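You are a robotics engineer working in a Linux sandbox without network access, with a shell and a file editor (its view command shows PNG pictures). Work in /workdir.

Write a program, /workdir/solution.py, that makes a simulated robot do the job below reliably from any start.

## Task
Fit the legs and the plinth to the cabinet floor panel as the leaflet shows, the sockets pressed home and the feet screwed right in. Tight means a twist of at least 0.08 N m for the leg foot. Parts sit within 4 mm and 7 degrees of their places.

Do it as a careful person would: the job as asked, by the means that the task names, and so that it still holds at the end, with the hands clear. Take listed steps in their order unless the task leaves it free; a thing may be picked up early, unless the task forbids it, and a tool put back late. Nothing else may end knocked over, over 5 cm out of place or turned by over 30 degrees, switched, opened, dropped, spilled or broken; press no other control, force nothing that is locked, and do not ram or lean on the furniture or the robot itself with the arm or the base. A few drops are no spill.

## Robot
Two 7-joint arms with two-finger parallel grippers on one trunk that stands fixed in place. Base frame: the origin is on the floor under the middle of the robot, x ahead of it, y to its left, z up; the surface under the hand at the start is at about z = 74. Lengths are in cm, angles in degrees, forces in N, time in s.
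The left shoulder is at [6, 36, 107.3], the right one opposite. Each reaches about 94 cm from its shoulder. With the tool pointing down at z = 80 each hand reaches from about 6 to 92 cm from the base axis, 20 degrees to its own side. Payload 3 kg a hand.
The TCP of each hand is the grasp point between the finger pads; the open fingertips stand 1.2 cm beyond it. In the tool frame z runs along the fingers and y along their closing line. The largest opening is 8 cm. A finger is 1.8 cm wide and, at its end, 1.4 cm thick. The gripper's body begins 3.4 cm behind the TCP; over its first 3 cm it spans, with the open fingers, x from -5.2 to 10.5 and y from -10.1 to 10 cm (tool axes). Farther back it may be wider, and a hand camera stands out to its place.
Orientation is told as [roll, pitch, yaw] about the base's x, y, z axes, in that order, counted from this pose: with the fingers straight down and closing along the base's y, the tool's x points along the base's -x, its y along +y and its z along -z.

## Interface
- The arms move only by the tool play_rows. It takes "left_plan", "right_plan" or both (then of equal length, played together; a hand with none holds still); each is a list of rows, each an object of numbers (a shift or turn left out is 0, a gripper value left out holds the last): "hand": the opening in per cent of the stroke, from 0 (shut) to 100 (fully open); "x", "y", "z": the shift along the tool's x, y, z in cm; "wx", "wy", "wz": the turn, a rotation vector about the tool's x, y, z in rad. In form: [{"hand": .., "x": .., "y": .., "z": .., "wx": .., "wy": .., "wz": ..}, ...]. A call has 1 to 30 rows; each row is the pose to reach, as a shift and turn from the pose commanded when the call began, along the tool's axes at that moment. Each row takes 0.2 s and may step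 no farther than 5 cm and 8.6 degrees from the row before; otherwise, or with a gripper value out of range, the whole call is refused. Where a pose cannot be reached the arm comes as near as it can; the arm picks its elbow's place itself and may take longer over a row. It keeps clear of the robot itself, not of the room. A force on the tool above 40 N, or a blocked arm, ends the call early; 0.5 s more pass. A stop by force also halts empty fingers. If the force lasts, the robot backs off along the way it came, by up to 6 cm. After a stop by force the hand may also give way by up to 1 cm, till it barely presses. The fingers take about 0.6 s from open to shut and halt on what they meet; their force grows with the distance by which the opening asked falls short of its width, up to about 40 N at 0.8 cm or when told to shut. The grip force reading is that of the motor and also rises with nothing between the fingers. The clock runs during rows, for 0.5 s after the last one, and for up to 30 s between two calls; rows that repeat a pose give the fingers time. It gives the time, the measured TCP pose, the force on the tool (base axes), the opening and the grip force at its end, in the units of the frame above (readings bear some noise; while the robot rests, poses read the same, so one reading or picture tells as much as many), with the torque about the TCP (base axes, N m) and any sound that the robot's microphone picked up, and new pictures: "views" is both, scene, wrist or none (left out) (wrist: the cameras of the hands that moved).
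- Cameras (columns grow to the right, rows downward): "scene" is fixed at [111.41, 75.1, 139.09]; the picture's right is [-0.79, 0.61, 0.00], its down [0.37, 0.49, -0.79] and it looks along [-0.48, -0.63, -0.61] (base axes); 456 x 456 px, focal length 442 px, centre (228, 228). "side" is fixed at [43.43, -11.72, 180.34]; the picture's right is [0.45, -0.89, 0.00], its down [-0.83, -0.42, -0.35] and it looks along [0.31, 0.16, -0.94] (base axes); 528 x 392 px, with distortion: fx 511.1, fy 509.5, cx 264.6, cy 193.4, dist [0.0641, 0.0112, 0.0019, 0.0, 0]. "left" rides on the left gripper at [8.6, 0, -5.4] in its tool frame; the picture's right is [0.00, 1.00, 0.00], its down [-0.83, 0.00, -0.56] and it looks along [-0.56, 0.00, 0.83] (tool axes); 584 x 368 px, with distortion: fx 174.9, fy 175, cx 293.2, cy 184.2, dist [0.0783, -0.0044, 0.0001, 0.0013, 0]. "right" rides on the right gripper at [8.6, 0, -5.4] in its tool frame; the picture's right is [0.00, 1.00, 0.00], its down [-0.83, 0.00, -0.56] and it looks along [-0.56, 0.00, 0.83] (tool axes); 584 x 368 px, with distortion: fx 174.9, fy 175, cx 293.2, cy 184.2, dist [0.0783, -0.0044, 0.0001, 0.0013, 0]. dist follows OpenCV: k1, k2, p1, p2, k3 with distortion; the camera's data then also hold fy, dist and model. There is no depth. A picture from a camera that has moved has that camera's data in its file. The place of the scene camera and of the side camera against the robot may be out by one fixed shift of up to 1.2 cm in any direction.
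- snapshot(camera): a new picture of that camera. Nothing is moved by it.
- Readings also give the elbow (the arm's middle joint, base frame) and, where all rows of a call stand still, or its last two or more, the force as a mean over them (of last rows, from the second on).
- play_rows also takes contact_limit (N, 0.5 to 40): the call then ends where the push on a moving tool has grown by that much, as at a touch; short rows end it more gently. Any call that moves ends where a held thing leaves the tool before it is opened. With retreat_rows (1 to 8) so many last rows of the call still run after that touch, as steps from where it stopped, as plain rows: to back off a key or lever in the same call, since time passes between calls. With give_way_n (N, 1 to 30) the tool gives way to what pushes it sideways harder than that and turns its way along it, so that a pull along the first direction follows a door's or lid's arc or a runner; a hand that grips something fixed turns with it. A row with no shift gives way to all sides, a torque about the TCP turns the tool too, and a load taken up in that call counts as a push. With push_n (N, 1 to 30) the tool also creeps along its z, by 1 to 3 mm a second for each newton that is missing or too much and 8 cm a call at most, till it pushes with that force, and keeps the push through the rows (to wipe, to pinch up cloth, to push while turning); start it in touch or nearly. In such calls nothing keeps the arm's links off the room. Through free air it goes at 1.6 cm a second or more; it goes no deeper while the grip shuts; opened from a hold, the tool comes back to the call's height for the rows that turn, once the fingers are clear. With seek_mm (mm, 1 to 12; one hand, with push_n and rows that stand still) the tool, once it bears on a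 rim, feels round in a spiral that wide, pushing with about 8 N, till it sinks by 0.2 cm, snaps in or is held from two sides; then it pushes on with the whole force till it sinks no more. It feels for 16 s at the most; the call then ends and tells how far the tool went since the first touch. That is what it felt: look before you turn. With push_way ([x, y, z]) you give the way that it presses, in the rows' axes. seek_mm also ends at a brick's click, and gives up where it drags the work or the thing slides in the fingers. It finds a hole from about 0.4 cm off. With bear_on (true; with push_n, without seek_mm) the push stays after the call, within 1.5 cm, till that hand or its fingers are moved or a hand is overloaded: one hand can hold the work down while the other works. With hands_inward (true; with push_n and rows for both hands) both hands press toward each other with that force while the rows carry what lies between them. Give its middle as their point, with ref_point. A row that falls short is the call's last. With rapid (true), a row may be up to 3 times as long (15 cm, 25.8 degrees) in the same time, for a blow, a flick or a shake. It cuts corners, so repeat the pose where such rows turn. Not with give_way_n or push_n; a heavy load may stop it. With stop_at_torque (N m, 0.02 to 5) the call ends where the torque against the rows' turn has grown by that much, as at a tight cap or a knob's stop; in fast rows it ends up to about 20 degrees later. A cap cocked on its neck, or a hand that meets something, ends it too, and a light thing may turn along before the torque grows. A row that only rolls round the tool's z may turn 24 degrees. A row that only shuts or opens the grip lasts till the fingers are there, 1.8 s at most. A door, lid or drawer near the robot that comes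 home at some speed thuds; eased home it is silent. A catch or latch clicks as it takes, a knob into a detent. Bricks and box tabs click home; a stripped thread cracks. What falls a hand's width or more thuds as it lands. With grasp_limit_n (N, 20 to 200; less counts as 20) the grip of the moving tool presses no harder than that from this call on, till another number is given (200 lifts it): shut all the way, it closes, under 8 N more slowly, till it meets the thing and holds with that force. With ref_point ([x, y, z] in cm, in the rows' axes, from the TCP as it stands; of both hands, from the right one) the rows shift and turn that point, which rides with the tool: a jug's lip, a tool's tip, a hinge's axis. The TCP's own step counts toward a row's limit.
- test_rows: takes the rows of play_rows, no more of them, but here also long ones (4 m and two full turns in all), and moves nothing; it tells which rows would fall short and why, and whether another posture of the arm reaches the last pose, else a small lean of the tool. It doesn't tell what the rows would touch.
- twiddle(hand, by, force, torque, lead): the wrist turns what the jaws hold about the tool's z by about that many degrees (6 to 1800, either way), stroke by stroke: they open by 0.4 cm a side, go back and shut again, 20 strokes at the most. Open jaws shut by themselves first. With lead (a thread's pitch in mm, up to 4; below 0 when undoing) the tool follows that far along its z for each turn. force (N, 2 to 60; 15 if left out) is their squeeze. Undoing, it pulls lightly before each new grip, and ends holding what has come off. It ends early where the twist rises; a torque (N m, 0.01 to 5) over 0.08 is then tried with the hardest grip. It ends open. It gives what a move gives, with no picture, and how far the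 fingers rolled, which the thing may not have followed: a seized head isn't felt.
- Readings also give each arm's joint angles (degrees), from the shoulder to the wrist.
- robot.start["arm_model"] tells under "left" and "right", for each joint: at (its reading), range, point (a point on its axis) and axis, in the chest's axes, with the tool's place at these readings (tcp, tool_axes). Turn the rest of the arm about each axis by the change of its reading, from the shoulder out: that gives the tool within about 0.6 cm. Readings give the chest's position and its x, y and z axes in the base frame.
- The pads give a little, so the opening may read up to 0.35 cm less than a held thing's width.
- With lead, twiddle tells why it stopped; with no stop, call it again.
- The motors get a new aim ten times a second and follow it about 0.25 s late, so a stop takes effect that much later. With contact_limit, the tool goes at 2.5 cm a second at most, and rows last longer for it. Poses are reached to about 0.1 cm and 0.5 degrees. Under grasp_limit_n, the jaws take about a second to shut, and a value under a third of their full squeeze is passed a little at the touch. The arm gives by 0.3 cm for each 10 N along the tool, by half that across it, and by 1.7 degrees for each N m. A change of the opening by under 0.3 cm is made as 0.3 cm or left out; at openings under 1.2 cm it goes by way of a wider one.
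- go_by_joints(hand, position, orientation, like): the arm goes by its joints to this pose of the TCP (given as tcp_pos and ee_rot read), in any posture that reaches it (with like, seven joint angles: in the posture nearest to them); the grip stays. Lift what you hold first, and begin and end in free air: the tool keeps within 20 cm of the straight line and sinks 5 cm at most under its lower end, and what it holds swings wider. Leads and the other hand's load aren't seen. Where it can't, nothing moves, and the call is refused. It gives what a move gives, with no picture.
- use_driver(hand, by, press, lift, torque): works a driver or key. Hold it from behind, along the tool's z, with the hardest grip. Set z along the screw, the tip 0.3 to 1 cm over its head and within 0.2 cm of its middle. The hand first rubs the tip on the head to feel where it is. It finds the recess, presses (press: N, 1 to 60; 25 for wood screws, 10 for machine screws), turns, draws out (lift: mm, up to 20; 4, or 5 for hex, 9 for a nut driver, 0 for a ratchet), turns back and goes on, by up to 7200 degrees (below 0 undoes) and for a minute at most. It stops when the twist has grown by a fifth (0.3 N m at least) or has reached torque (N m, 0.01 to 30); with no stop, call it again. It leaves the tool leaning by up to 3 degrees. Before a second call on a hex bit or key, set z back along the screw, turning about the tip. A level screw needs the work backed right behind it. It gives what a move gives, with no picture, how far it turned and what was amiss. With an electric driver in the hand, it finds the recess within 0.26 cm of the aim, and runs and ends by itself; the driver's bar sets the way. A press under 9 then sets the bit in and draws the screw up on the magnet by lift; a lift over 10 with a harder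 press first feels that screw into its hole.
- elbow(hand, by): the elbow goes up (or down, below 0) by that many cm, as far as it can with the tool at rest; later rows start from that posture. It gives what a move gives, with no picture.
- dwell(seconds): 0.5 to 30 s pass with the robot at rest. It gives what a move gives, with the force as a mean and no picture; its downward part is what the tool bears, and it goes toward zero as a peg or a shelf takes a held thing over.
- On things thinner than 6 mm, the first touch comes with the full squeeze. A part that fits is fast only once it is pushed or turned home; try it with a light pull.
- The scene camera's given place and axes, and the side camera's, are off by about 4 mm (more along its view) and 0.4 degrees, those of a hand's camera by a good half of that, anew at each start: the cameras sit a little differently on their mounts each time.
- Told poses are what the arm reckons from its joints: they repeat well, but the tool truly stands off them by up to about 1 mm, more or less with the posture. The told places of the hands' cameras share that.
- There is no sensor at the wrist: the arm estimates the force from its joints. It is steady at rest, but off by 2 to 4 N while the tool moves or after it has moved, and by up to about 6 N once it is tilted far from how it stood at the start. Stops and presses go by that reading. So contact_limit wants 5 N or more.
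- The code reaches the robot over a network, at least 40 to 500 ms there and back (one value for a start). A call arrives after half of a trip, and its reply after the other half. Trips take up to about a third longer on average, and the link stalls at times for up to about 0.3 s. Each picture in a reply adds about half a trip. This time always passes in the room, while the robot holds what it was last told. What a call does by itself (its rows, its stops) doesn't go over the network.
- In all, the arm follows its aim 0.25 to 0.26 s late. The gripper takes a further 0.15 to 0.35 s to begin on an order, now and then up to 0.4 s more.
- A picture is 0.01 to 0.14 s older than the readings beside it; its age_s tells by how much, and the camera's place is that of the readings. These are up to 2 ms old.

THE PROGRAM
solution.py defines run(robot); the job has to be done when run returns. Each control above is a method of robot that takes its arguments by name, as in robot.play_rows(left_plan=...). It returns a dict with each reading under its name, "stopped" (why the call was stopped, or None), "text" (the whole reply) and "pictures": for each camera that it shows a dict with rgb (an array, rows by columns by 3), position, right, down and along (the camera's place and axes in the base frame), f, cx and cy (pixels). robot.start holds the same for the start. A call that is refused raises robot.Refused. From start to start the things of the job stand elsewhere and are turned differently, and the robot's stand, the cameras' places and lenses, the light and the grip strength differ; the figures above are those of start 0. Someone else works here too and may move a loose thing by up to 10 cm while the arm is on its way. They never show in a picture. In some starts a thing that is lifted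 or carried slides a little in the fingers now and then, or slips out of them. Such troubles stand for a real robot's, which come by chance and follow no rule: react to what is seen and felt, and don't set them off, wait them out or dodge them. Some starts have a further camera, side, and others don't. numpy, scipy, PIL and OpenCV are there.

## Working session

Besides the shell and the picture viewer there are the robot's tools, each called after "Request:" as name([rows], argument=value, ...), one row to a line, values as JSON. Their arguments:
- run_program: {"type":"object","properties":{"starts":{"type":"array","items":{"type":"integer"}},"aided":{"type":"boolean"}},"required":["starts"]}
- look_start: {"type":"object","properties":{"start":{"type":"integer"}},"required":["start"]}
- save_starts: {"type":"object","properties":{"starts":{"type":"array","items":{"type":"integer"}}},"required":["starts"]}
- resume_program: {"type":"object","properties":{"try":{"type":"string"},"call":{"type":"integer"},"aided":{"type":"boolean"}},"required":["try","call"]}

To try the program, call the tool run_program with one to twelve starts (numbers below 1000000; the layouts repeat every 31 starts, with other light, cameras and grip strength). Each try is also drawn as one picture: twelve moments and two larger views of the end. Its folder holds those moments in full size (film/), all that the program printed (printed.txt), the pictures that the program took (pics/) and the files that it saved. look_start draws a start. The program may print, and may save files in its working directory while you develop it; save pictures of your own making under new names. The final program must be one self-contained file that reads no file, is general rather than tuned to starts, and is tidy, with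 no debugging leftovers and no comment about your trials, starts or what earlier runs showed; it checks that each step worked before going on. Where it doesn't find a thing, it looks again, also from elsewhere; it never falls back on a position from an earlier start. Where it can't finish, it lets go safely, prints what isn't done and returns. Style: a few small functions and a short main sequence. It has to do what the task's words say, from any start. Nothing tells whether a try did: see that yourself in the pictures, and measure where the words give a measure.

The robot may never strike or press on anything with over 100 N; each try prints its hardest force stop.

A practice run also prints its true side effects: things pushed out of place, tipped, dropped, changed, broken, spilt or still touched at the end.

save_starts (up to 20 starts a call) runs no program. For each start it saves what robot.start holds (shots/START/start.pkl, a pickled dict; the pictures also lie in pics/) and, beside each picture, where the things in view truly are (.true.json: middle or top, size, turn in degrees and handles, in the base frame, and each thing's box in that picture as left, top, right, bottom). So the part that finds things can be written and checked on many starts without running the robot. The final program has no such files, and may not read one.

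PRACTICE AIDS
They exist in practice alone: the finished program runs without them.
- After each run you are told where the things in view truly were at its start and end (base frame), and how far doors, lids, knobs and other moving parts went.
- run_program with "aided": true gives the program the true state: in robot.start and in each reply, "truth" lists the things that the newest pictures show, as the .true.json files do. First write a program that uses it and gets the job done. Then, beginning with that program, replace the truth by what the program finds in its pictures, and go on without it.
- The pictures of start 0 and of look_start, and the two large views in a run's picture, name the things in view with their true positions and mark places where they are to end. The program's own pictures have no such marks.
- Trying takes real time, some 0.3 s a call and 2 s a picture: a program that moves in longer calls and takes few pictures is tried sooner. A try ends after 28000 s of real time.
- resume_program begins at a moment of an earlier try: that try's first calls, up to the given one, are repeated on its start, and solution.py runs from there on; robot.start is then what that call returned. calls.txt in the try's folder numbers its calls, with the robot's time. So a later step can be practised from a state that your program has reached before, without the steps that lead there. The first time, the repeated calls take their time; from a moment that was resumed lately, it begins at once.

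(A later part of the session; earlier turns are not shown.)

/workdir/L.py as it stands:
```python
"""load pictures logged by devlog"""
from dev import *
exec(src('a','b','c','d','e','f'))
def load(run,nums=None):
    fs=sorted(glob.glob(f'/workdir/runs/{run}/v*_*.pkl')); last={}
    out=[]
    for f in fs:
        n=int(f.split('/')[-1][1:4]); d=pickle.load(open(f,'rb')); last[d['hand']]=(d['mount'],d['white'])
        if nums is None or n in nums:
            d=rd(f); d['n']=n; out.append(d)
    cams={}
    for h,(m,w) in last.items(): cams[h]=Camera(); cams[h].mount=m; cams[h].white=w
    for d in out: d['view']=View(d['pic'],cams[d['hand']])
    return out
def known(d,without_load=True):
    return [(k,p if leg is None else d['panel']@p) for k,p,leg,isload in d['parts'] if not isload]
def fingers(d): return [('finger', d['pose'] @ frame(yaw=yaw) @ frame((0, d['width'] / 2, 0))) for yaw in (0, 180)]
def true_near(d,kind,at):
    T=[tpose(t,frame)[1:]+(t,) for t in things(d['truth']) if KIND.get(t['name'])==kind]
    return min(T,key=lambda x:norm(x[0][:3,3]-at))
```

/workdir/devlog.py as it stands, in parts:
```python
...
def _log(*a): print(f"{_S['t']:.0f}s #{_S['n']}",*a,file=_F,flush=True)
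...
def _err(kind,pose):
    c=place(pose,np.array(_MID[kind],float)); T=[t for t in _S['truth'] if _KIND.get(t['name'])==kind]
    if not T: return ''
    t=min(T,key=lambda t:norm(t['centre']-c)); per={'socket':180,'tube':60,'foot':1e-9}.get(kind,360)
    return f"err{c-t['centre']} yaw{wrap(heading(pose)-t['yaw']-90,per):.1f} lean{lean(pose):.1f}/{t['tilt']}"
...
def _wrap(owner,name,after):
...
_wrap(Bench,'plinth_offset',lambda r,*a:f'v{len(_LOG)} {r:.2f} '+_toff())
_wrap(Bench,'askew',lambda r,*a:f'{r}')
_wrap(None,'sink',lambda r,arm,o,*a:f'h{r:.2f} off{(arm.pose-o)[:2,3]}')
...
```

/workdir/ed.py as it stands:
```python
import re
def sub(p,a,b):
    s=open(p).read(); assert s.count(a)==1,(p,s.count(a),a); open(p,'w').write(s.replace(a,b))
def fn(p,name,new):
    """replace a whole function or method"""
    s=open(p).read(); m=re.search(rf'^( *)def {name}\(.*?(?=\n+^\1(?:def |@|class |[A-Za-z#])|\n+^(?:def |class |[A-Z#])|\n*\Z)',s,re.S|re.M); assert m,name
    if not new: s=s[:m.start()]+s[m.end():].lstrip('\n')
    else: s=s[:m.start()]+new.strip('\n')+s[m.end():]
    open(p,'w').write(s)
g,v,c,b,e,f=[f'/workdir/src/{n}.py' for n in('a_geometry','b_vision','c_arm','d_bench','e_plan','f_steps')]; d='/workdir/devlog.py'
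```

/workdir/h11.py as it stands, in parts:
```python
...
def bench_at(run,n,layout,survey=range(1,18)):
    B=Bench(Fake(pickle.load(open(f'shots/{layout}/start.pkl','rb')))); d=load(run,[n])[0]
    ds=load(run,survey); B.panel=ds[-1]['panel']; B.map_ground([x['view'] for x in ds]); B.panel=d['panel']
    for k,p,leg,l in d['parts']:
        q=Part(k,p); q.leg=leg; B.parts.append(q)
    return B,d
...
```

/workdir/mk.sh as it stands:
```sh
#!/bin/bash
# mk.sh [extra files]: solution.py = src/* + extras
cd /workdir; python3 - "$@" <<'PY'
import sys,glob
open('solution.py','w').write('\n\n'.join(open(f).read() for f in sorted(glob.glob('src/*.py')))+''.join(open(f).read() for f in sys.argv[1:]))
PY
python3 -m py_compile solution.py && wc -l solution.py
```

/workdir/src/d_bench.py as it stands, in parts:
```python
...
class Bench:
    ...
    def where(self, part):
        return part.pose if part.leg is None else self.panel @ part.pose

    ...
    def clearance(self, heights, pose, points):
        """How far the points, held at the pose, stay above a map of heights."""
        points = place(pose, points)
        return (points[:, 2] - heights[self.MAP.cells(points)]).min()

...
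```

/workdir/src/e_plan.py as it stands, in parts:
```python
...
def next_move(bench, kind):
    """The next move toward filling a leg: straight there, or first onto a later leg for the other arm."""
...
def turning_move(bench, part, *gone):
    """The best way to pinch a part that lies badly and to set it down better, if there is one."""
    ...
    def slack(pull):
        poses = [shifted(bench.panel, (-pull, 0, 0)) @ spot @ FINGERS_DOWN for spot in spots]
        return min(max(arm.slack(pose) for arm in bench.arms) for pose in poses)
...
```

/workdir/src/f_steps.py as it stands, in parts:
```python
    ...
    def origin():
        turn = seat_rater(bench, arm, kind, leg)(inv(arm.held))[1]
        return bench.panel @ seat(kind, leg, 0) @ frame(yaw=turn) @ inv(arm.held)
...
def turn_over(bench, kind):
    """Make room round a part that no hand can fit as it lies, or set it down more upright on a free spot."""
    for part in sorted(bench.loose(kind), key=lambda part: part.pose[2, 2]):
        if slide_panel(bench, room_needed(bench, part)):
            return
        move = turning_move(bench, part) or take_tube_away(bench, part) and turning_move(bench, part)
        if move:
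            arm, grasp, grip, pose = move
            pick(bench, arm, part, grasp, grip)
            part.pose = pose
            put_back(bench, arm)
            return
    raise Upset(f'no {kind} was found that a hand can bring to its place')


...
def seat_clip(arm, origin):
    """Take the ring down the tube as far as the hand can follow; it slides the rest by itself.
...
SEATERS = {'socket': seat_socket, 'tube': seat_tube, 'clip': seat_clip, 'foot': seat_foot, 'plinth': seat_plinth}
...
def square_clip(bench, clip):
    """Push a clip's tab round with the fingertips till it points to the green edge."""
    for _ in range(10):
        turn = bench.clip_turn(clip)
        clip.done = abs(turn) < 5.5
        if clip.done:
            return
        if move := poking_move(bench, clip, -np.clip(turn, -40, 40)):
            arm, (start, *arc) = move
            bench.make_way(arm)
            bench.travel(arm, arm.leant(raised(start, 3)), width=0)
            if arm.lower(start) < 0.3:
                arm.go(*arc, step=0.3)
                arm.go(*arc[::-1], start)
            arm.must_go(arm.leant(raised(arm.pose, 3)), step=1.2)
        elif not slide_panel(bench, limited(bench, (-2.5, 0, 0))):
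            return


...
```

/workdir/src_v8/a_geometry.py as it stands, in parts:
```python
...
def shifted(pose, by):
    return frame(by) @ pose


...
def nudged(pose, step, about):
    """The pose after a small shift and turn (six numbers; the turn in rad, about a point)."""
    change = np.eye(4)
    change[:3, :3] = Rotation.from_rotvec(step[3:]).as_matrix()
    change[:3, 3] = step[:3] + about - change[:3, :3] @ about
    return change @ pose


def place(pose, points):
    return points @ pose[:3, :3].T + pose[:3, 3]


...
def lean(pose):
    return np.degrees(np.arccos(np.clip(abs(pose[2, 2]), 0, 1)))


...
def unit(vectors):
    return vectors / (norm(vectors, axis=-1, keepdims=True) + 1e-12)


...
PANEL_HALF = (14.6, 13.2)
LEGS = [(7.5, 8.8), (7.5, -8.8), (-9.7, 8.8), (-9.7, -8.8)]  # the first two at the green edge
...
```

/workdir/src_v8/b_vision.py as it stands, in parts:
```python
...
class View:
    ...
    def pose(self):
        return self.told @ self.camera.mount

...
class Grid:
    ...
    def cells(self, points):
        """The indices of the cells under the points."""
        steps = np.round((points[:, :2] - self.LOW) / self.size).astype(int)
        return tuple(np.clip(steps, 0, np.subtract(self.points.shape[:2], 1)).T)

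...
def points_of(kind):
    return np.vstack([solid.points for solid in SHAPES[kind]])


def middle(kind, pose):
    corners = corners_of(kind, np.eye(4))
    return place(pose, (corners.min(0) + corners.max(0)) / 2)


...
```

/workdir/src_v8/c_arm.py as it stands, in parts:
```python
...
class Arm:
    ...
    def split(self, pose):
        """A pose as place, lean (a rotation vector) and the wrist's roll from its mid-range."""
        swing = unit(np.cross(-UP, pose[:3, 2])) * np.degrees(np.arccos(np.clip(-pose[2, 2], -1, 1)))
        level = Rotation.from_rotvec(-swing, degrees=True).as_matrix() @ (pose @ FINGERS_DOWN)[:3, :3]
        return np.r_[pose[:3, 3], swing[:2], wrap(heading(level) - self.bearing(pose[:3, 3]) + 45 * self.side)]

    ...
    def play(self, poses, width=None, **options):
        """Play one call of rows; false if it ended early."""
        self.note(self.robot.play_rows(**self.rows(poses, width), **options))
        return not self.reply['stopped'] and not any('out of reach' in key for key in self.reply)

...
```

```bash
cd /workdir && export OMP_NUM_THREADS=1 && python3 - <<'E'
from ed import *
fn(e,'room_needed','''
def free_shift(bench, by):
    """As much of a shift as keeps the panel clear of other things and its legs over the table."""
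    loose = [(part.kind, part.pose) for part in bench.parts if part.leg is None]
    heights, rim = bench.MAP.heights(loose, 0.3, bench.ground), points_of('panel')
    leading = rim[rim @ bench.panel[:3, :3].T @ unit(np.array(by)) > 11]

    def free(shift):
        panel = shifted(bench.panel, shift)
        borne = bench.table[bench.MAP.cells(place(panel, np.array([(LEGS[2][0] - 1, 0, 0)])))].all()
        return borne and bench.clearance(heights, panel, leading) > -0.1
    return max(itertools.takewhile(free, np.linspace((0, 0, 0), by, 19)), key=norm, default=np.zeros(3))


def room_needed(bench, part):
    """The shift that takes the panel away from a part wedged beside or behind it."""
    own = place(inv(bench.panel), middle(part.kind, part.pose))[:2]
    gaps = abs(own) - PANEL_HALF
    axis = gaps.argmax()
    wedged = -0.5 < gaps.max() < 4.2 and gaps.min() < 2 and (axis == 1 or own[0] > 0)
    return free_shift(bench, -4.5 * np.sign(own[axis]) * bench.panel[:3, axis]) if wedged else np.zeros(3)
''')
sub(f,"limited(bench, (-2.5, 0, 0))","free_shift(bench, (-2.5, 0, 0))")
sub(d,"_wrap(Bench,'askew',lambda r,*a:f'{r}')","""_wrap(Bench,'clip_turn',lambda r,b,c:f'v{len(_LOG)} leg {c.leg} {r:.1f} '+_err('clip',b.where(c)))
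_wrap(None,'poking_move',lambda r,b,c,t:'none' if not r else f'{r[0].name} {t:.1f} lean {lean(r[1][0]):.0f} slack {r[0].slack(r[1][0]):.1f} roll {r[0].split(r[1][0])[5]:.0f} at {r[1][0][:3,3]}')""")
E
grep -n "search\|turning_move" runs/037_start419/log.txt | tail -12 | cut -c1-200
cat > h68.py <<'E'
from h11 import *
run,n,kind=sys.argv[1],int(sys.argv[2]),sys.argv[3]
B,d=bench_at(run,n,int(run.split('start')[1])%31)
for P in B.loose(kind):
    by=room_needed(B,P); print(middle(kind,P.pose),place(inv(B.panel),middle(kind,P.pose)),'by',by,'move',turning_move(B,P) is not None, next_move(B,kind).cost)
    P0=B.panel; B.panel=shifted(B.panel,by); print('  after',turning_move(B,P) is not None,next_move(B,kind).cost, room_needed(B,P)); B.panel=P0
print(B.panel[:3,3],free_shift(B,(-9,0,0)))
E
python3 h68.py 037_start419 250 clip
```

```text
363:1755s #743 turning_move none
364:1755s #743 turning_move none
381:1830s #774 search v239 missing 0 foot[ 74.  -19.9  76.1] foot[ 73.8 -10.   76.1] foot[ 64.8 -10.1  76.1] plinth[74.7 50.2 83.7] foot[ 63.7 -29.6  75.9]L55 clip[85.9 23.3 74.7]
383:1830s #774 turning_move none
384:1830s #774 turning_move none
385:1830s #774 turning_move none
386:1830s #774 turning_move none
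403:1904s #805 search v251 missing 0 foot[ 74.  -19.9  76.1] foot[ 73.8 -10.   76.1] foot[ 64.8 -10.1  76.1] plinth[74.7 50.2 83.7] foot[ 63.7 -29.6  75.9]L55 clip[85.9 23.3 74.7]
405:1904s #805 turning_move none
406:1904s #805 turning_move none
407:1904s #805 turning_move none
408:1904s #805 turning_move none
[85.88 23.3  74.7 ] [16.86  9.61 -1.1 ] by [-4.5  -0.04 -0.  ] move False inf
  after True inf [0. 0. 0.]
[69.11 13.52 75.8 ] [-6.  0.  0.]
```

```bash
cd /workdir && cat > xh.py <<'E'


# ---- dev: twist each clip before it is let go
_rng=None
def _seat_clip(arm,origin):
    global _rng
    ok=seat_clip(arm,origin)
    _rng=_rng or np.random.default_rng(int(abs(origin[0,3])*1000))
    if ok:
        a=_rng.choice([9,14,22,35,60])*_rng.choice([1,-1]); c=(arm.pose@arm.held)[:3,3]; _log('twist',a)
        arm.play([nudged(arm.pose,np.radians([0,0,0,0,0,t]),c) for t in np.linspace(0,a,int(abs(a)/3)+2)])
    return ok
SEATERS['clip']=_seat_clip
E
./mk.sh devlog.py xh.py; cat lu.sh
```

```text
1742 solution.py
#!/bin/bash
# lu.sh run : troubles and recovery only
grep -E "drop|UPSET|turning_move|CRASH|search|put_back|slide_panel" runs/$1/log.txt | python3 -c "
import sys,re
last=[]; known=set()
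for l in sys.stdin:
    l=l.rstrip(); l=re.sub(r' +',' ',l).replace('[ ','[').replace(' ]',']'); l=re.sub(r' <-.*','',l); l=re.sub(r'^\d+s ','',l)
    if ' search ' in l:
        items=re.findall(r'\w+\[[^]]*\](?:L\d+)?',l); key=lambda s:(s.split('[')[0],)+tuple(round(float(x)) for x in re.findall(r'-?\d+\.\d*',s)[:2])
        first=not known; new=[i for i in items if not any(k[0]==key(i)[0] and abs(k[1]-key(i)[1])<=1 and abs(k[2]-key(i)[2])<=1 for k in known)]; known={key(i) for i in items}
        if first: continue
        l=re.match(r'.*missing \d+',l).group(0).replace('missing ','m')+' '+' '.join(new)
    l=l.replace('np.float64','').replace('did not get there: stopped in','').replace('was found that a hand can bring to its place','').replace('turning_move','TM').replace('UPSET','!').replace('lay badly','TURNED')
    if 'has slipped out' in l and last and 'drop' in last[-1] or 'TURNED' in l: continue
    k=re.sub(r'#\d+|v\d+|\.\d','',l)
    if k not in last[-2:]: print(l[:140])
    last.append(k)"
```

Request:
run_program(starts=[420,421,422,424,429,432], aided=true)

```text
start 420: the program ran to its end; ended at 2544 s after 1060 calls; force stops 0; side effects: none; picture: runs/038_start420/film.png
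truly, at the start (base frame, cm): cabinet floor panel middle [71.2, 8.1, 74.9], turned -88.0 degrees; leg tube middle [85.6, -13.1, 80.2], turned -94.0 degrees; leg tube middle [85.2, -19.0, 80.2], turned -94.0 degrees; leg tube middle [84.8, -25.0, 80.2], turned -94.0 degrees; leg tube middle [84.4, -31.0, 80.2], turned -94.0 degrees; plinth clip middle [81.8, 40.3, 77.1], turned -82.0 degrees; plinth clip middle [83.0, 31.4, 77.1], turned -82.0 degrees; plinth middle [73.5, 46.3, 83.6], turned 8.0 degrees; leg socket middle [65.1, 38.0, 77.1], turned -82.0 degrees; leg foot middle [66.8, -15.9, 76.1], turned -94.0 degrees; leg socket middle [66.3, 29.1, 77.1], turned -82.0 degrees; leg foot middle [64.8, -33.7, 75.8], turned 8.0 degrees; leg socket middle [73.0, 39.1, 77.1], turned -82.0 degrees; leg foot middle [75.8, -16.4, 76.1], turned -94.0 degrees; leg socket middle [74.2, 30.2, 77.1], turned -82.0 degrees; leg foot middle [75.2, -26.4, 76.1], turned -94.0 degrees
truly, at the end (base frame, cm): cabinet floor panel middle [67.0, 8.5, 74.9], turned -87.0 degrees; leg tube middle [57.9, -0.8, 82.0], turned -86.0 degrees; leg tube middle [56.8, 16.7, 82.0], turned -89.0 degrees; leg tube middle [75.0, 0.2, 82.0], turned -86.0 degrees; leg tube middle [74.0, 17.7, 82.0], turned -87.0 degrees; plinth clip middle [74.7, 17.4, 79.1], turned -109.0 degrees; plinth clip middle [75.9, 0.1, 79.1], turned -93.0 degrees; plinth middle [73.5, 46.3, 83.6], turned 8.0 degrees; leg socket middle [74.0, 17.7, 76.5], turned -87.0 degrees; leg foot middle [66.8, -15.9, 76.1], turned -94.0 degrees; leg socket middle [57.9, -0.8, 76.6], turned -87.0 degrees; leg foot middle [64.8, -33.7, 75.8], turned 8.0 degrees; leg socket middle [75.0, 0.2, 76.5], turned 93.0 degrees; leg foot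 middle [75.8, -16.4, 76.1], turned -94.0 degrees; leg socket middle [56.8, 16.7, 76.6], turned -87.0 degrees; leg foot middle [75.2, -26.4, 76.1], turned -94.0 degrees
Trouble: a clip does not sit in its place.
Trouble: no clip was found that a hand can bring to its place.
Trouble: no clip was found that a hand can bring to its place.
Trouble: no clip was found that a hand can bring to its place.
Trouble: no clip was found that a hand can bring to its place.
Trouble: no clip was found that a hand can bring to its place.
Trouble: no clip was found that a hand can bring to its place.
Trouble: no clip was found that a hand can bring to its place.
Not done: 2 x clip, 4 x foot, 1 x plinth.

start 421: the program ran to its end; ended at 1835 s after 650 calls; force stops 0; side effects: none; picture: runs/038_start421/film.png
truly, at the start (base frame, cm): cabinet floor panel middle [71.3, 7.1, 74.9], turned -87.0 degrees; leg tube middle [81.9, -11.7, 80.2], turned -89.0 degrees; leg tube middle [82.1, -17.7, 80.2], turned -89.0 degrees; leg tube middle [82.2, -23.7, 80.2], turned -89.0 degrees; leg tube middle [82.3, -29.7, 80.2], turned -89.0 degrees; plinth clip middle [84.3, 40.9, 77.1], turned -89.0 degrees; plinth clip middle [84.6, 31.9, 77.1], turned -88.0 degrees; plinth middle [76.8, 47.8, 83.6], turned 2.0 degrees; leg socket middle [67.4, 40.5, 77.1], turned -88.0 degrees; leg foot middle [63.5, -16.0, 76.1], turned -89.0 degrees; leg socket middle [67.7, 31.5, 77.1], turned -88.0 degrees; leg foot middle [69.5, -33.8, 75.8], turned 18.0 degrees; leg socket middle [75.4, 40.7, 77.1], turned -88.0 degrees; leg foot middle [72.5, -15.9, 76.1], turned -89.0 degrees; leg socket middle [75.7, 31.7, 77.1], turned -88.0 degrees; leg foot middle [72.7, -25.9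, 76.1], turned -89.0 degrees
truly, at the end (base frame, cm): cabinet floor panel middle [67.4, 9.4, 74.9], turned -92.0 degrees; leg tube middle [57.3, 1.0, 82.0], turned -34.0 degrees; leg tube middle [75.2, 17.9, 82.0], turned -93.0 degrees; leg tube middle [74.5, 0.3, 82.1], turned -92.0 degrees; leg tube middle [58.0, 18.6, 82.0], turned -35.0 degrees; plinth clip middle [76.0, 17.9, 79.1], turned -91.0 degrees; plinth clip middle [75.3, 0.3, 79.2], turned -91.0 degrees; plinth middle [79.1, 9.1, 83.1], turned -92.0 degrees; leg socket middle [75.2, 17.9, 76.5], turned -92.0 degrees; leg foot middle [75.2, 17.9, 87.4], turned -63.0 degrees; leg socket middle [57.3, 1.0, 76.6], turned -92.0 degrees; leg foot middle [57.3, 1.0, 87.4], turned -45.0 degrees; leg socket middle [74.5, 0.3, 76.6], turned 88.0 degrees; leg foot middle [74.5, 0.3, 87.4], turned -76.0 degrees; leg socket middle [58.0, 18.6, 76.6], turned -92.0 degrees; leg foot middle [58.0, 18.6, 87.4], turned -60.0 degrees
Trouble: the panel is not where it was.
Trouble: a foot does not sit in its place.
The legs and the plinth are fitted.

start 422: the program ran to its end; ended at 1520 s after 518 calls; force stops 1, the hardest at 40 N; side effects: none; picture: runs/038_start422/film.png
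truly, at the start (base frame, cm): cabinet floor panel middle [74.0, 9.2, 74.9], turned -101.0 degrees; leg tube middle [83.2, -11.3, 80.2], turned -86.0 degrees; leg tube middle [83.6, -17.3, 80.2], turned -86.0 degrees; leg tube middle [84.1, -23.2, 80.2], turned -86.0 degrees; leg tube middle [84.5, -29.2, 80.2], turned -86.0 degrees; plinth clip middle [82.2, 42.1, 77.1], turned -100.0 degrees; plinth clip middle [80.7, 33.2, 77.1], turned -100.0 degrees; plinth middle [76.2, 50.4, 83.6], turned -10.0 degrees; leg socket middle [65.6, 45.0, 77.1], turned -100.0 degrees; leg foot middle [65.0, -16.6, 76.1], turned -86.0 degrees; leg socket middle [64.1, 36.2, 77.1], turned -100.0 degrees; leg foot middle [65.8, -26.6, 76.1], turned -86.0 degrees; leg socket middle [73.5, 43.6, 77.1], turned -100.0 degrees; leg foot middle [74.0, -16.0, 76.1], turned -86.0 degrees; leg socket middle [72.0, 34.8, 77.1], turned -100.0 degrees; leg foot middle [74.6, -35.7, 75.8], turned -138.0 degrees
truly, at the end (base frame, cm): cabinet floor panel middle [67.9, 9.8, 74.9], turned -100.0 degrees; leg tube middle [59.8, 20.1, 82.0], turned -101.0 degrees; leg tube middle [56.8, 2.7, 82.0], turned -42.0 degrees; leg tube middle [73.7, -0.2, 82.0], turned -160.0 degrees; leg tube middle [76.7, 17.2, 82.0], turned 20.0 degrees; plinth clip middle [77.5, 17.0, 79.1], turned -100.0 degrees; plinth clip middle [74.6, -0.3, 79.1], turned -100.0 degrees; plinth middle [79.4, 7.7, 83.0], turned -100.0 degrees; leg socket middle [76.8, 17.2, 76.6], turned -100.0 degrees; leg foot middle [76.7, 17.2, 87.4], turned -48.0 degrees; leg socket middle [56.8, 2.7, 76.6], turned -100.0 degrees; leg foot middle [59.8, 20.1, 87.4], turned -53.0 degrees; leg socket middle [73.8, -0.2, 76.6], turned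 80.0 degrees; leg foot middle [73.7, -0.2, 87.4], turned -81.0 degrees; leg socket middle [59.8, 20.1, 76.6], turned -100.0 degrees; leg foot middle [56.8, 2.7, 87.4], turned -16.0 degrees
The legs and the plinth are fitted.

start 424: the program ran to its end; ended at 1841 s after 687 calls; force stops 0; side effects: none; picture: runs/038_start424/film.png
truly, at the start (base frame, cm): cabinet floor panel middle [72.4, 9.3, 74.9], turned -95.0 degrees; leg tube middle [80.5, -11.9, 80.2], turned -81.0 degrees; leg tube middle [81.5, -17.8, 80.2], turned -81.0 degrees; leg tube middle [82.4, -23.7, 80.2], turned -81.0 degrees; leg tube middle [83.4, -29.7, 80.2], turned -81.0 degrees; plinth clip middle [82.5, 42.2, 77.1], turned -92.0 degrees; plinth clip middle [82.2, 33.2, 77.1], turned -92.0 degrees; plinth middle [75.4, 49.6, 83.6], turned -2.0 degrees; leg socket middle [65.6, 42.8, 77.1], turned -92.0 degrees; leg foot middle [62.9, -18.8, 76.1], turned -81.0 degrees; leg socket middle [65.3, 33.8, 77.1], turned -92.0 degrees; leg foot middle [64.5, -28.6, 76.1], turned -81.0 degrees; leg socket middle [73.6, 42.6, 77.1], turned -92.0 degrees; leg foot middle [71.8, -17.3, 76.1], turned -81.0 degrees; leg socket middle [73.3, 33.6, 77.1], turned -92.0 degrees; leg foot middle [73.3, -27.2, 76.1], turned -81.0 degrees
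truly, at the end (base frame, cm): cabinet floor panel middle [67.7, 10.1, 74.9], turned -92.0 degrees; leg tube middle [75.5, 18.6, 82.0], turned -92.0 degrees; leg tube middle [58.3, 19.4, 82.1], turned -95.0 degrees; leg tube middle [57.6, 1.8, 82.0], turned -35.0 degrees; leg tube middle [74.8, 1.0, 82.0], turned -34.0 degrees; plinth clip middle [76.3, 18.6, 79.1], turned -93.0 degrees; plinth clip middle [75.6, 0.9, 79.1], turned -93.0 degrees; plinth middle [79.4, 9.7, 83.0], turned -92.0 degrees; leg socket middle [75.5, 18.6, 76.6], turned 88.0 degrees; leg foot middle [75.5, 18.6, 87.4], turned -51.0 degrees; leg socket middle [58.3, 19.4, 76.7], turned -92.0 degrees; leg foot middle [58.3, 19.4, 87.5], turned -54.0 degrees; leg socket middle [74.8, 1.0, 76.6], turned 88.0 degrees; leg foot middle [74.8, 1.0, 87.4], turned -70.0 degrees; leg socket middle [57.6, 1.8, 76.6], turned -92.0 degrees; leg foot middle [57.5, 1.8, 87.4], turned -55.0 degrees
Trouble: the left hand did not get there: stopped in row 5 (left hand): the held thing left the tool.
Trouble: the left hand did not get there: stopped in row 5 (left hand): the held thing left the tool.
Trouble: a foot does not sit in its place.
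The legs and the plinth are fitted.

start 429: the program ran to its end; ended at 1541 s after 588 calls; force stops 0; side effects: none; picture: runs/038_start429/film.png
truly, at the start (base frame, cm): cabinet floor panel middle [72.6, 19.0, 74.9], turned -91.0 degrees; leg tube middle [84.2, -0.8, 80.2], turned -92.0 degrees; leg tube middle [84.0, -6.8, 80.2], turned -92.0 degrees; leg tube middle [83.7, -12.8, 80.2], turned -92.0 degrees; leg tube middle [83.5, -18.8, 80.2], turned -92.0 degrees; plinth clip middle [79.0, 49.0, 77.1], turned -101.0 degrees; plinth clip middle [77.3, 40.2, 77.1], turned -101.0 degrees; plinth middle [73.2, 57.4, 83.6], turned -11.0 degrees; leg socket middle [62.5, 52.3, 77.1], turned -101.0 degrees; leg foot middle [65.6, -4.0, 76.1], turned -92.0 degrees; leg socket middle [60.7, 43.5, 77.1], turned -101.0 degrees; leg foot middle [65.2, -14.0, 76.1], turned -92.0 degrees; leg socket middle [70.3, 50.7, 77.1], turned -101.0 degrees; leg foot middle [74.6, -4.4, 76.1], turned -92.0 degrees; leg socket middle [68.6, 41.9, 77.1], turned -101.0 degrees; leg foot middle [74.2, -14.4, 76.1], turned -92.0 degrees
truly, at the end (base frame, cm): cabinet floor panel middle [67.6, 21.2, 74.9], turned -92.0 degrees; leg tube middle [57.6, 12.6, 82.0], turned -94.0 degrees; leg tube middle [58.2, 30.2, 82.0], turned -94.0 degrees; leg tube middle [74.8, 12.2, 82.0], turned -94.0 degrees; leg tube middle [75.4, 29.7, 82.0], turned -94.0 degrees; plinth clip middle [76.2, 29.7, 79.1], turned -93.0 degrees; plinth clip middle [75.7, 12.1, 79.1], turned -96.0 degrees; plinth middle [79.5, 20.7, 83.0], turned -92.0 degrees; leg socket middle [75.4, 29.7, 76.5], turned -92.0 degrees; leg foot middle [74.8, 12.2, 87.4], turned -82.0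 degrees; leg socket middle [57.6, 12.6, 76.6], turned -92.0 degrees; leg foot middle [75.4, 29.7, 87.4], turned -67.0 degrees; leg socket middle [74.8, 12.2, 76.6], turned 88.0 degrees; leg foot middle [58.2, 30.2, 87.4], turned -69.0 degrees; leg socket middle [58.2, 30.2, 76.5], turned -92.0 degrees; leg foot middle [57.6, 12.6, 87.4], turned -65.0 degrees
The legs and the plinth are fitted.

start 432: the program ran to its end; ended at 1278 s after 477 calls; force stops 0; side effects: none; picture: runs/038_start432/film.png
truly, at the start (base frame, cm): cabinet floor panel middle [72.4, 15.2, 74.9], turned -99.0 degrees; leg tube middle [84.8, -6.7, 80.2], turned -90.0 degrees; leg tube middle [84.7, -12.7, 80.2], turned -90.0 degrees; leg tube middle [84.7, -18.7, 80.2], turned -90.0 degrees; leg tube middle [84.6, -24.7, 80.2], turned -90.0 degrees; plinth clip middle [84.0, 47.2, 77.1], turned -89.0 degrees; plinth clip middle [84.1, 38.2, 77.1], turned -89.0 degrees; plinth middle [76.6, 54.2, 83.6], turned 1.0 degrees; leg socket middle [67.2, 47.1, 77.1], turned -89.0 degrees; leg foot middle [66.3, -10.5, 76.1], turned -90.0 degrees; leg socket middle [67.2, 38.1, 77.1], turned -89.0 degrees; leg foot middle [64.8, -28.7, 75.8], turned -17.0 degrees; leg socket middle [75.2, 47.1, 77.1], turned -89.0 degrees; leg foot middle [75.3, -10.6, 76.1], turned -90.0 degrees; leg socket middle [75.2, 38.1, 77.1], turned -89.0 degrees; leg foot middle [75.2, -20.6, 76.1], turned -90.0 degrees
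truly, at the end (base frame, cm): cabinet floor panel middle [68.9, 15.6, 74.9], turned -98.0 degrees; leg tube middle [58.0, 8.3, 82.0], turned -40.0 degrees; leg tube middle [60.5, 25.7, 82.0], turned -101.0 degrees; leg tube middle [75.0, 5.8, 82.0], turned -99.0 degrees; leg tube middle [77.5, 23.2, 82.0], turned -99.0 degrees; plinth clip middle [78.3, 23.1, 79.1], turned -98.0 degrees; plinth clip middle [75.8, 5.7, 79.1], turned -98.0 degrees; plinth middle [80.4, 13.8, 83.1], turned -98.0 degrees; leg socket middle [77.5, 23.2, 76.5], turned -98.0 degrees; leg foot middle [77.5, 23.2, 87.4], turned -69.0 degrees; leg socket middle [60.5, 25.7, 76.6], turned -98.0 degrees; leg foot middle [58.0, 8.3, 87.4], turned -83.0 degrees; leg socket middle [75.0, 5.8, 76.6], turned 82.0 degrees; leg foot middle [75.0, 5.8, 87.4], turned -70.0 degrees; leg socket middle [58.0, 8.3, 76.6], turned -98.0 degrees; leg foot middle [60.5, 25.7, 87.4], turned -57.0 degrees
The legs and the plinth are fitted.
```

```bash
cd /workdir; for s in 420 421 422 424 429 432; do echo == $s; grep -E "twist|clip_turn|poking|slide_panel|UPSET|sits .* clip|inspect (True|False) clip|inspect False" runs/038_start$s/log.txt | grep -v "twiddle\|screw" | cut -c1-190 | head -32; done
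```

```text
== 420
170s #85 slide_panel [-3.5  0.   0. ]
503s #291 twist -9
508s #295 sits v69 clip 1 q0.59 err[0.08 0.23 0.  ] yaw6.2 lean0.0/0
508s #295 inspect True clip 1 tube[75.   0.2 82. ]y-86t0 clip[75.9  0.1 79.1]y-93t0 socket[75.   0.2 76.5]y93t0
547s #315 twist -22
552s #319 sits v73 clip 0 q0.47 err[0.15 0.53 0.  ] yaw22.4 lean0.0/0
559s #323 sits v75 clip 0 q0.41 err[0.24 0.48 0.  ] yaw22.1 lean0.0/0
559s #323 inspect False clip 0 
559s #323 UPSET a clip does not sit in its place put_on <- fit_parts <- fit_parts <- assemble
619s #353 sits v87 clip 1 q0.54 err[0.02 0.21 0.  ] yaw6.2 lean0.0/0
648s #368 sits v91 clip 0 q0.46 err[0.24 0.48 0.  ] yaw22.2 lean0.0/0
830s #436 UPSET no clip was found that a hand can bring to its place turn_over <- fit_parts <- fit_parts <- assemble
914s #469 sits v127 clip 1 q0.52 err[0.01 0.22 0.  ] yaw6.2 lean0.0/0
1100s #540 UPSET no clip was found that a hand can bring to its place turn_over <- fit_parts <- fit_parts <- assemble
1195s #573 sits v163 clip 1 q0.50 err[0.01 0.2  0.  ] yaw6.2 lean0.0/0
1386s #644 UPSET no clip was found that a hand can bring to its place turn_over <- fit_parts <- fit_parts <- assemble
1467s #677 sits v199 clip 1 q0.51 err[0.01 0.21 0.  ] yaw6.2 lean0.0/0
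1664s #748 UPSET no clip was found that a hand can bring to its place turn_over <- fit_parts <- fit_parts <- assemble
1758s #781 sits v235 clip 1 q0.51 err[0.02 0.2  0.  ] yaw6.2 lean0.0/0
1949s #852 UPSET no clip was found that a hand can bring to its place turn_over <- fit_parts <- fit_parts <- assemble
2033s #885 sits v271 clip 1 q0.51 err[0.01 0.21 0.  ] yaw6.2 lean0.0/0
2224s #953 UPSET no clip was found that a hand can bring to its place turn_over <- fit_parts <- fit_parts <- assemble
2306s #986 sits v307 clip 1 q0.52 err[0.01 0.2  0.  ] yaw6.2 lean0.0/0
2501s #1055 UPSET no clip was found that a hand can bring to its place turn_over <- fit_parts <- fit_parts <- assemble
== 421
188s #84 slide_panel [-4.  0.  0.]
558s #282 twist 60
567s #286 sits v69 clip 1 q0.53 err[ 0.58 -0.66  0.01] yaw-62.1 lean0.0/0
567s #286 inspect True clip 1 tube[75.  -0.8 82. ]y-86t0 clip[75.4  0.  79.1]y-24t0 socket[75.  -0.8 76.6]y94t0
595s #300 twist -35
602s #304 sits v73 clip 0 q0.52 err[0.17 0.61 0.01] yaw34.0 lean0.0/0
602s #304 inspect True clip 0 tube[73.8 16.7 82. ]y-86t0 clip[74.6 16.3 79.1]y-120t0 socket[73.8 16.7 76.5]y-86t0
621s #311 clip_turn v75 leg 1 61.8 err[ 0.03 -0.06  0.01] yaw-0.4 lean0.0/0
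621s #311 poking_move left -40.0 lean 42 slack 13.7 roll 74 at [73.39  3.24 79.5 ]
661s #325 clip_turn v77 leg 1 90.9 err[-0.4   0.3  -0.19] yaw31.6 lean0.0/4
661s #325 poking_move left -40.0 lean 26 slack 13.2 roll 73 at [71.72  3.09 79.9 ]
707s #340 clip_turn v79 leg 1 72.8 err[-0.25  0.4  -0.19] yaw20.5 lean0.0/4
707s #340 poking_move left -40.0 lean 34 slack 13.7 roll 70 at [72.74  3.24 79.71]
751s #355 clip_turn v81 leg 1 39.9 err[ 0.02 -0.01 -0.09] yaw-0.3 lean0.0/2
751s #355 poking_move left -39.9 lean 26 slack 10.1 roll 20 at [76.05  4.28 79.9 ]
795s #370 UPSET the panel is not where it was clip_turn
863s #400 sits v95 clip 1 q0.44 err[ 0.03  0.89 -0.1 ] yaw42.2 lean0.0/1
863s #400 sits v95 clip 0 q0.47 err[0.33 0.59 0.  ] yaw35.3 lean0.0/0
876s #405 clip_turn v97 leg 1 -2.3 err[ 0.13  0.07 -0.1 ] yaw-0.2 lean0.0/1
896s #413 clip_turn v99 leg 0 -35.2 err[0.08 0.07 0.  ] yaw-0.0 lean0.0/0
896s #413 poking_move none
920s #425 slide_panel [-2.5  0.   0. ]
935s #431 clip_turn v104 leg 0 -35.7 err[-0.03  0.13  0.  ] yaw-0.7 lean0.0/0
935s #431 poking_move left 35.7 lean 26 slack 10.7 roll -76 at [75.81 13.79 79.89]
969s #443 clip_turn v106 leg 0 1.2 err[0.02 0.13 0.  ] yaw0.2 lean0.0/0
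1077s #502 inspect False foot 2 
1077s #502 UPSET a foot does not sit in its place put_on <- fit_parts <- fit_parts <- assemble
1169s #543 sits v136 clip 1 q0.60 err[ 0.05  0.2  -0.1 ] yaw0.7 lean0.0/1
1169s #543 sits v136 clip 0 q0.59 err[-0.02  0.15  0.  ] yaw-0.8 lean0.0/0
1189s #551 clip_turn v138 leg 1 -2.8 err[ 0.01  0.19 -0.1 ] yaw0.3 lean0.0/1
1207s #559 clip_turn v140 leg 0 2.0 err[-0.08  0.16  0.  ] yaw-0.1 lean0.0/0
1378s #586     go {'by': 900, 'force': 15, 'lead': 4, 'torque': 0.2} [75.1, 18.06, 88.81] F [1.8, 1.3, -0.6] w 6.72 the twist at the wrist rose to the torque  {'hardest press of base, trunk 
== 422
187s #81 slide_panel [-6.  0.  0.]
598s #293 twist 14
604s #297 sits v69 clip 1 q0.57 err[-0.09 -0.14  0.  ] yaw-14.7 lean0.0/0
604s #297 inspect True clip 1 tube[73.7 -0.2 82. ]y-159t0 clip[74.6 -0.2 79.1]y-84t0 socket[73.7 -0.2 76.5]y81t0
636s #312 twist -9
642s #316 sits v73 clip 0 q0.67 err[-0.02  0.19  0.  ] yaw9.3 lean0.0/0
642s #316 inspect True clip 0 tube[76.4 17.2 82. ]y21t0 clip[77.2 16.9 79.1]y-108t0 socket[76.4 17.2 76.5]y-99t0
660s #323 clip_turn v75 leg 1 14.5 err[-0.    0.05  0.01] yaw-0.1 lean0.0/0
660s #323 poking_move left -14.5 lean 42 slack 9.2 roll -2 at [76.42  3.22 79.49]
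703s #338 clip_turn v77 leg 1 -3.1 err[-0.03  0.04  0.01] yaw0.6 lean0.0/1
724s #346 clip_turn v79 leg 0 -9.8 err[-0.04  0.05  0.01] yaw-0.2 lean0.0/0
724s #346 poking_move left 9.8 lean 26 slack 5.7 roll -59 at [78.54 13.36 79.89]
756s #358 clip_turn v81 leg 0 -0.0 err[-0.09 -0.01  0.01] yaw-0.4 lean0.0/0
1035s #444     go {'by': 900, 'force': 15, 'lead': 4, 'torque': 0.2} [76.8, 17.26, 88.74] F [-0.2, 2.4, 0.3] w 6.7 the twist at the wrist rose to the torque  {'fingers rolled': 534.0, 'strok
1162s #453     go {'by': 900, 'force': 15, 'lead': 4, 'torque': 0.2} [73.81, -0.26, 88.83] F [1.0, 0.5, 0.1] w 6.76 the twist at the wrist rose to the torque  {'fingers rolled': 555.0, 'stro
1298s #464     go {'by': 900, 'force': 15, 'lead': 4, 'torque': 0.2} [59.7, 20.13, 88.71] F [-0.3, 1.0, 0.4] w 6.66 the twist at the wrist rose to the torque  {'fingers rolled': 545.0, 'stro
1424s #473     go {'by': 900, 'force': 15, 'lead': 4, 'torque': 0.2} [56.78, 2.72, 88.55] F [0.1, 0.3, 0.3] w 6.88 the twist at the wrist rose to the torque  {'fingers rolled': 534.0, 'strok
== 424
166s #81 slide_panel [-4.5  0.   0. ]
182s #90 UPSET the left hand did not get there: stopped in row 5 (left hand): the held thing left the tool must_go <- travel
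352s #161 UPSET the left hand did not get there: stopped in row 5 (left hand): the held thing left the tool must_go <- pick <- fit_parts <- fit_parts <- assemble
828s #403 twist 60
837s #407 sits v105 clip 1 q0.54 err[ 0.39 -0.77 -0.01] yaw-58.5 lean0.0/0
837s #407 inspect True clip 1 tube[74.5  0.6 82. ]y-32t0 clip[74.9  1.3 79.1]y-33t0 socket[74.5  0.6 76.6]y88t0
864s #421 twist 22
870s #425 sits v109 clip 0 q0.60 err[ 0.02 -0.45 -0.01] yaw-22.4 lean0.0/0
870s #425 inspect True clip 0 tube[74.9 18.2 82. ]y-92t0 clip[75.7 18.6 79.1]y-69t0 socket[75.  18.2 76.6]y88t0
879s #430 clip_turn v111 leg 1 57.2 err[-0.01 -0.   -0.01] yaw-1.3 lean0.0/0
879s #430 poking_move left -40.0 lean 34 slack 14.3 roll 47 at [73.69  5.22 79.69]
910s #441 clip_turn v113 leg 1 13.5 err[-0.08  0.07 -0.01] yaw-0.5 lean0.0/0
910s #441 poking_move left -13.5 lean 26 slack 5.5 roll -13 at [78.19  4.8  79.88]
940s #454 clip_turn v115 leg 1 -0.6 err[ 0.05 -0.01 -0.01] yaw1.1 lean0.0/0
955s #460 clip_turn v117 leg 0 29.9 err[-0.1  -0.16 -0.  ] yaw0.5 lean0.0/0
955s #460 poking_move left -29.9 lean 26 slack 11.4 roll -10 at [77.77 23.17 79.88]
984s #472 clip_turn v119 leg 0 -2.8 err[ 0.01 -0.07 -0.  ] yaw-0.2 lean0.0/0
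1088s #529 inspect False foot 2 
1088s #529 UPSET a foot does not sit in its place put_on <- fit_parts <- fit_parts <- assemble
1176s #570 sits v149 clip 1 q0.62 err[-0.15  0.    0.  ] yaw0.9 lean0.0/0
1176s #570 sits v149 clip 0 q0.52 err[-0.1  -0.05  0.  ] yaw0.7 lean0.0/0
1195s #578 clip_turn v151 leg 1 -1.5 err[-0.17 -0.01  0.  ] yaw0.1 lean0.0/0
1212s #586 clip_turn v153 leg 0 -3.5 err[-0.1  -0.07  0.  ] yaw0.1 lean0.0/0
1378s #613     go {'by': 900, 'force': 15, 'lead': 4, 'torque': 0.2} [75.48, 18.57, 88.71] F [-0.8, 0.4, -0.2] w 6.67 the twist at the wrist rose to the torque  {'fingers rolled': 549.0, 'st
1510s #624     go {'by': 900, 'force': 15, 'lead': 4, 'torque': 0.2} [74.81, 1.09, 88.83] F [-0.8, 0.1, 0.5] w 6.8 the twist at the wrist rose to the torque  {'fingers rolled': 545.0, 'strok
1643s #635     go {'by': 900, 'force': 15, 'lead': 4, 'torque': 0.2} [58.25, 19.34, 88.75] F [-2.0, 0.5, 0.0] w 6.71 the twist at the wrist rose to the torque  {'fingers rolled': 544.0, 'str
1767s #644     go {'by': 900, 'force': 15, 'lead': 4, 'torque': 0.2} [57.42, 1.78, 88.69] F [-1.0, 1.7, 0.4] w 6.71 the twist at the wrist rose to the torque  {'fingers rolled': 551.0, 'stro
== 429
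169s #81 slide_panel [-2.  0.  0.]
611s #331 twist 35
617s #335 sits v75 clip 1 q0.51 err[ 0.31 -0.55 -0.  ] yaw-36.9 lean0.0/0
617s #335 inspect True clip 1 tube[77.6 10.7 82. ]y-90t0 clip[78.2 11.2 79.1]y-53t0 socket[77.6 10.7 76.6]y90t0
644s #349 twist -22
650s #353 sits v79 clip 0 q0.46 err[ 0.06  0.37 -0.  ] yaw22.3 lean0.0/0
657s #357 sits v81 clip 0 q0.49 err[ 0.12  0.31 -0.  ] yaw22.1 lean0.0/0
657s #357 inspect True clip 0 
672s #363 clip_turn v83 leg 1 36.6 err[ 0.09 -0.05 -0.  ] yaw-0.2 lean0.0/0
672s #363 poking_move left -36.6 lean 26 slack 9.9 roll 4 at [79.16 15.57 79.88]
703s #375 clip_turn v85 leg 1 -8.7 err[ 0.09 -0.03 -0.  ] yaw-0.7 lean0.0/0
703s #375 poking_move none
729s #388 slide_panel [-2.5  0.   0. ]
744s #394 clip_turn v90 leg 1 -8.2 err[-0.   -0.01  0.  ] yaw0.1 lean0.0/0
744s #394 poking_move none
766s #406 slide_panel [-2.5  0.   0. ]
780s #412 clip_turn v95 leg 1 -8.2 err[-0.   -0.03 -0.  ] yaw0.1 lean0.0/0
780s #412 poking_move left 8.2 lean 42 slack 5.5 roll -60 at [77.43  8.85 79.49]
812s #425 clip_turn v97 leg 1 0.4 err[-0.   -0.11 -0.  ] yaw-0.4 lean0.0/0
827s #431 clip_turn v99 leg 0 -22.7 err[ 0.07 -0.05 -0.  ] yaw0.5 lean0.0/0
827s #431 poking_move left 22.7 lean 34 slack 12.1 roll 108 at [77.05 25.79 79.69]
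856s #443 clip_turn v101 leg 0 2.6 err[ 0.1  -0.16 -0.  ] yaw0.3 lean0.0/0
1109s #526     go {'by': 900, 'force': 15, 'lead': 4, 'torque': 0.2} [75.28, 29.76, 88.6] F [1.0, 1.1, -0.1] w 6.83 the twist at the wrist rose to the torque  {'fingers rolled': 535.0, 'stro
1233s #535     go {'by': 900, 'force': 15, 'lead': 4, 'torque': 0.2} [74.9, 12.15, 88.8] F [2.1, 1.3, -0.1] w 6.78 the twist at the wrist rose to the torque  {'fingers rolled': 534.0, 'strok
1347s #544     go {'by': 900, 'force': 15, 'lead': 4, 'torque': 0.2} [58.14, 30.13, 88.48] F [2.2, 1.5, 0.5] w 6.86 the twist at the wrist rose to the torque  {'fingers rolled': 502.0, 'stro
1482s #556     go {'by': 900, 'force': 15, 'lead': 4, 'torque': 0.2} [57.66, 12.52, 88.6] F [-0.3, 2.4, 0.1] w 6.69 the twist at the wrist rose to the torque  {'fingers rolled': 550.0, 'stro
== 432
153s #81 slide_panel [-3.  0.  0.]
463s #276 twist -22
468s #280 sits v69 clip 1 q0.58 err[0.1  0.32 0.  ] yaw22.5 lean0.0/0
468s #280 inspect True clip 1 tube[75.   5.7 82. ]y-99t0 clip[75.8  5.3 79.1]y-121t0 socket[75.   5.8 76.5]y82t0
496s #295 twist 35
502s #299 sits v73 clip 0 q0.60 err[ 0.1  -0.55  0.01] yaw-36.3 lean0.0/0
502s #299 inspect True clip 0 tube[77.6 23.2 82. ]y-98t0 clip[78.3 23.6 79.1]y-62t0 socket[77.6 23.2 76.6]y-98t0
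511s #304 clip_turn v75 leg 1 -22.0 err[-0.06  0.02  0.01] yaw0.6 lean0.0/0
511s #304 poking_move right 22.0 lean 34 slack 8.9 roll -25 at [76.34  1.26 79.7 ]
551s #319 clip_turn v77 leg 1 -1.4 err[-0.03 -0.1   0.01] yaw-0.7 lean0.0/0
566s #325 clip_turn v79 leg 0 36.0 err[ 0.03 -0.01  0.01] yaw-0.4 lean0.0/0
566s #325 poking_move left -36.0 lean 34 slack 12.9 roll 1 at [79.13 27.62 79.7 ]
596s #337 clip_turn v81 leg 0 0.8 err[0.01 0.1  0.01] yaw0.4 lean0.0/0
838s #417     go {'by': 900, 'force': 15, 'lead': 4, 'torque': 0.2} [77.62, 23.18, 88.64] F [0.9, 1.8, 0.9] w 6.68 the twist at the wrist rose to the torque  {'fingers rolled': 535.0, 'strok
964s #426     go {'by': 900, 'force': 15, 'lead': 4, 'torque': 0.2} [75.09, 5.69, 88.64] F [1.4, 2.5, 0.8] w 6.72 the twist at the wrist rose to the torque  {'fingers rolled': 555.0, 'stroke
1091s #435     go {'by': 900, 'force': 15, 'lead': 4, 'torque': 0.2} [60.56, 25.63, 88.68] F [-0.4, 2.0, -0.7] w 6.74 the twist at the wrist rose to the torque  {'fingers rolled': 550.0, 'st
1225s #446     go {'by': 900, 'force': 15, 'lead': 4, 'torque': 0.2} [58.05, 8.37, 88.59] F [0.0, 1.5, 0.0] w 6.7 the twist at the wrist rose to the torque  {'fingers rolled': 556.0, 'stroke
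```

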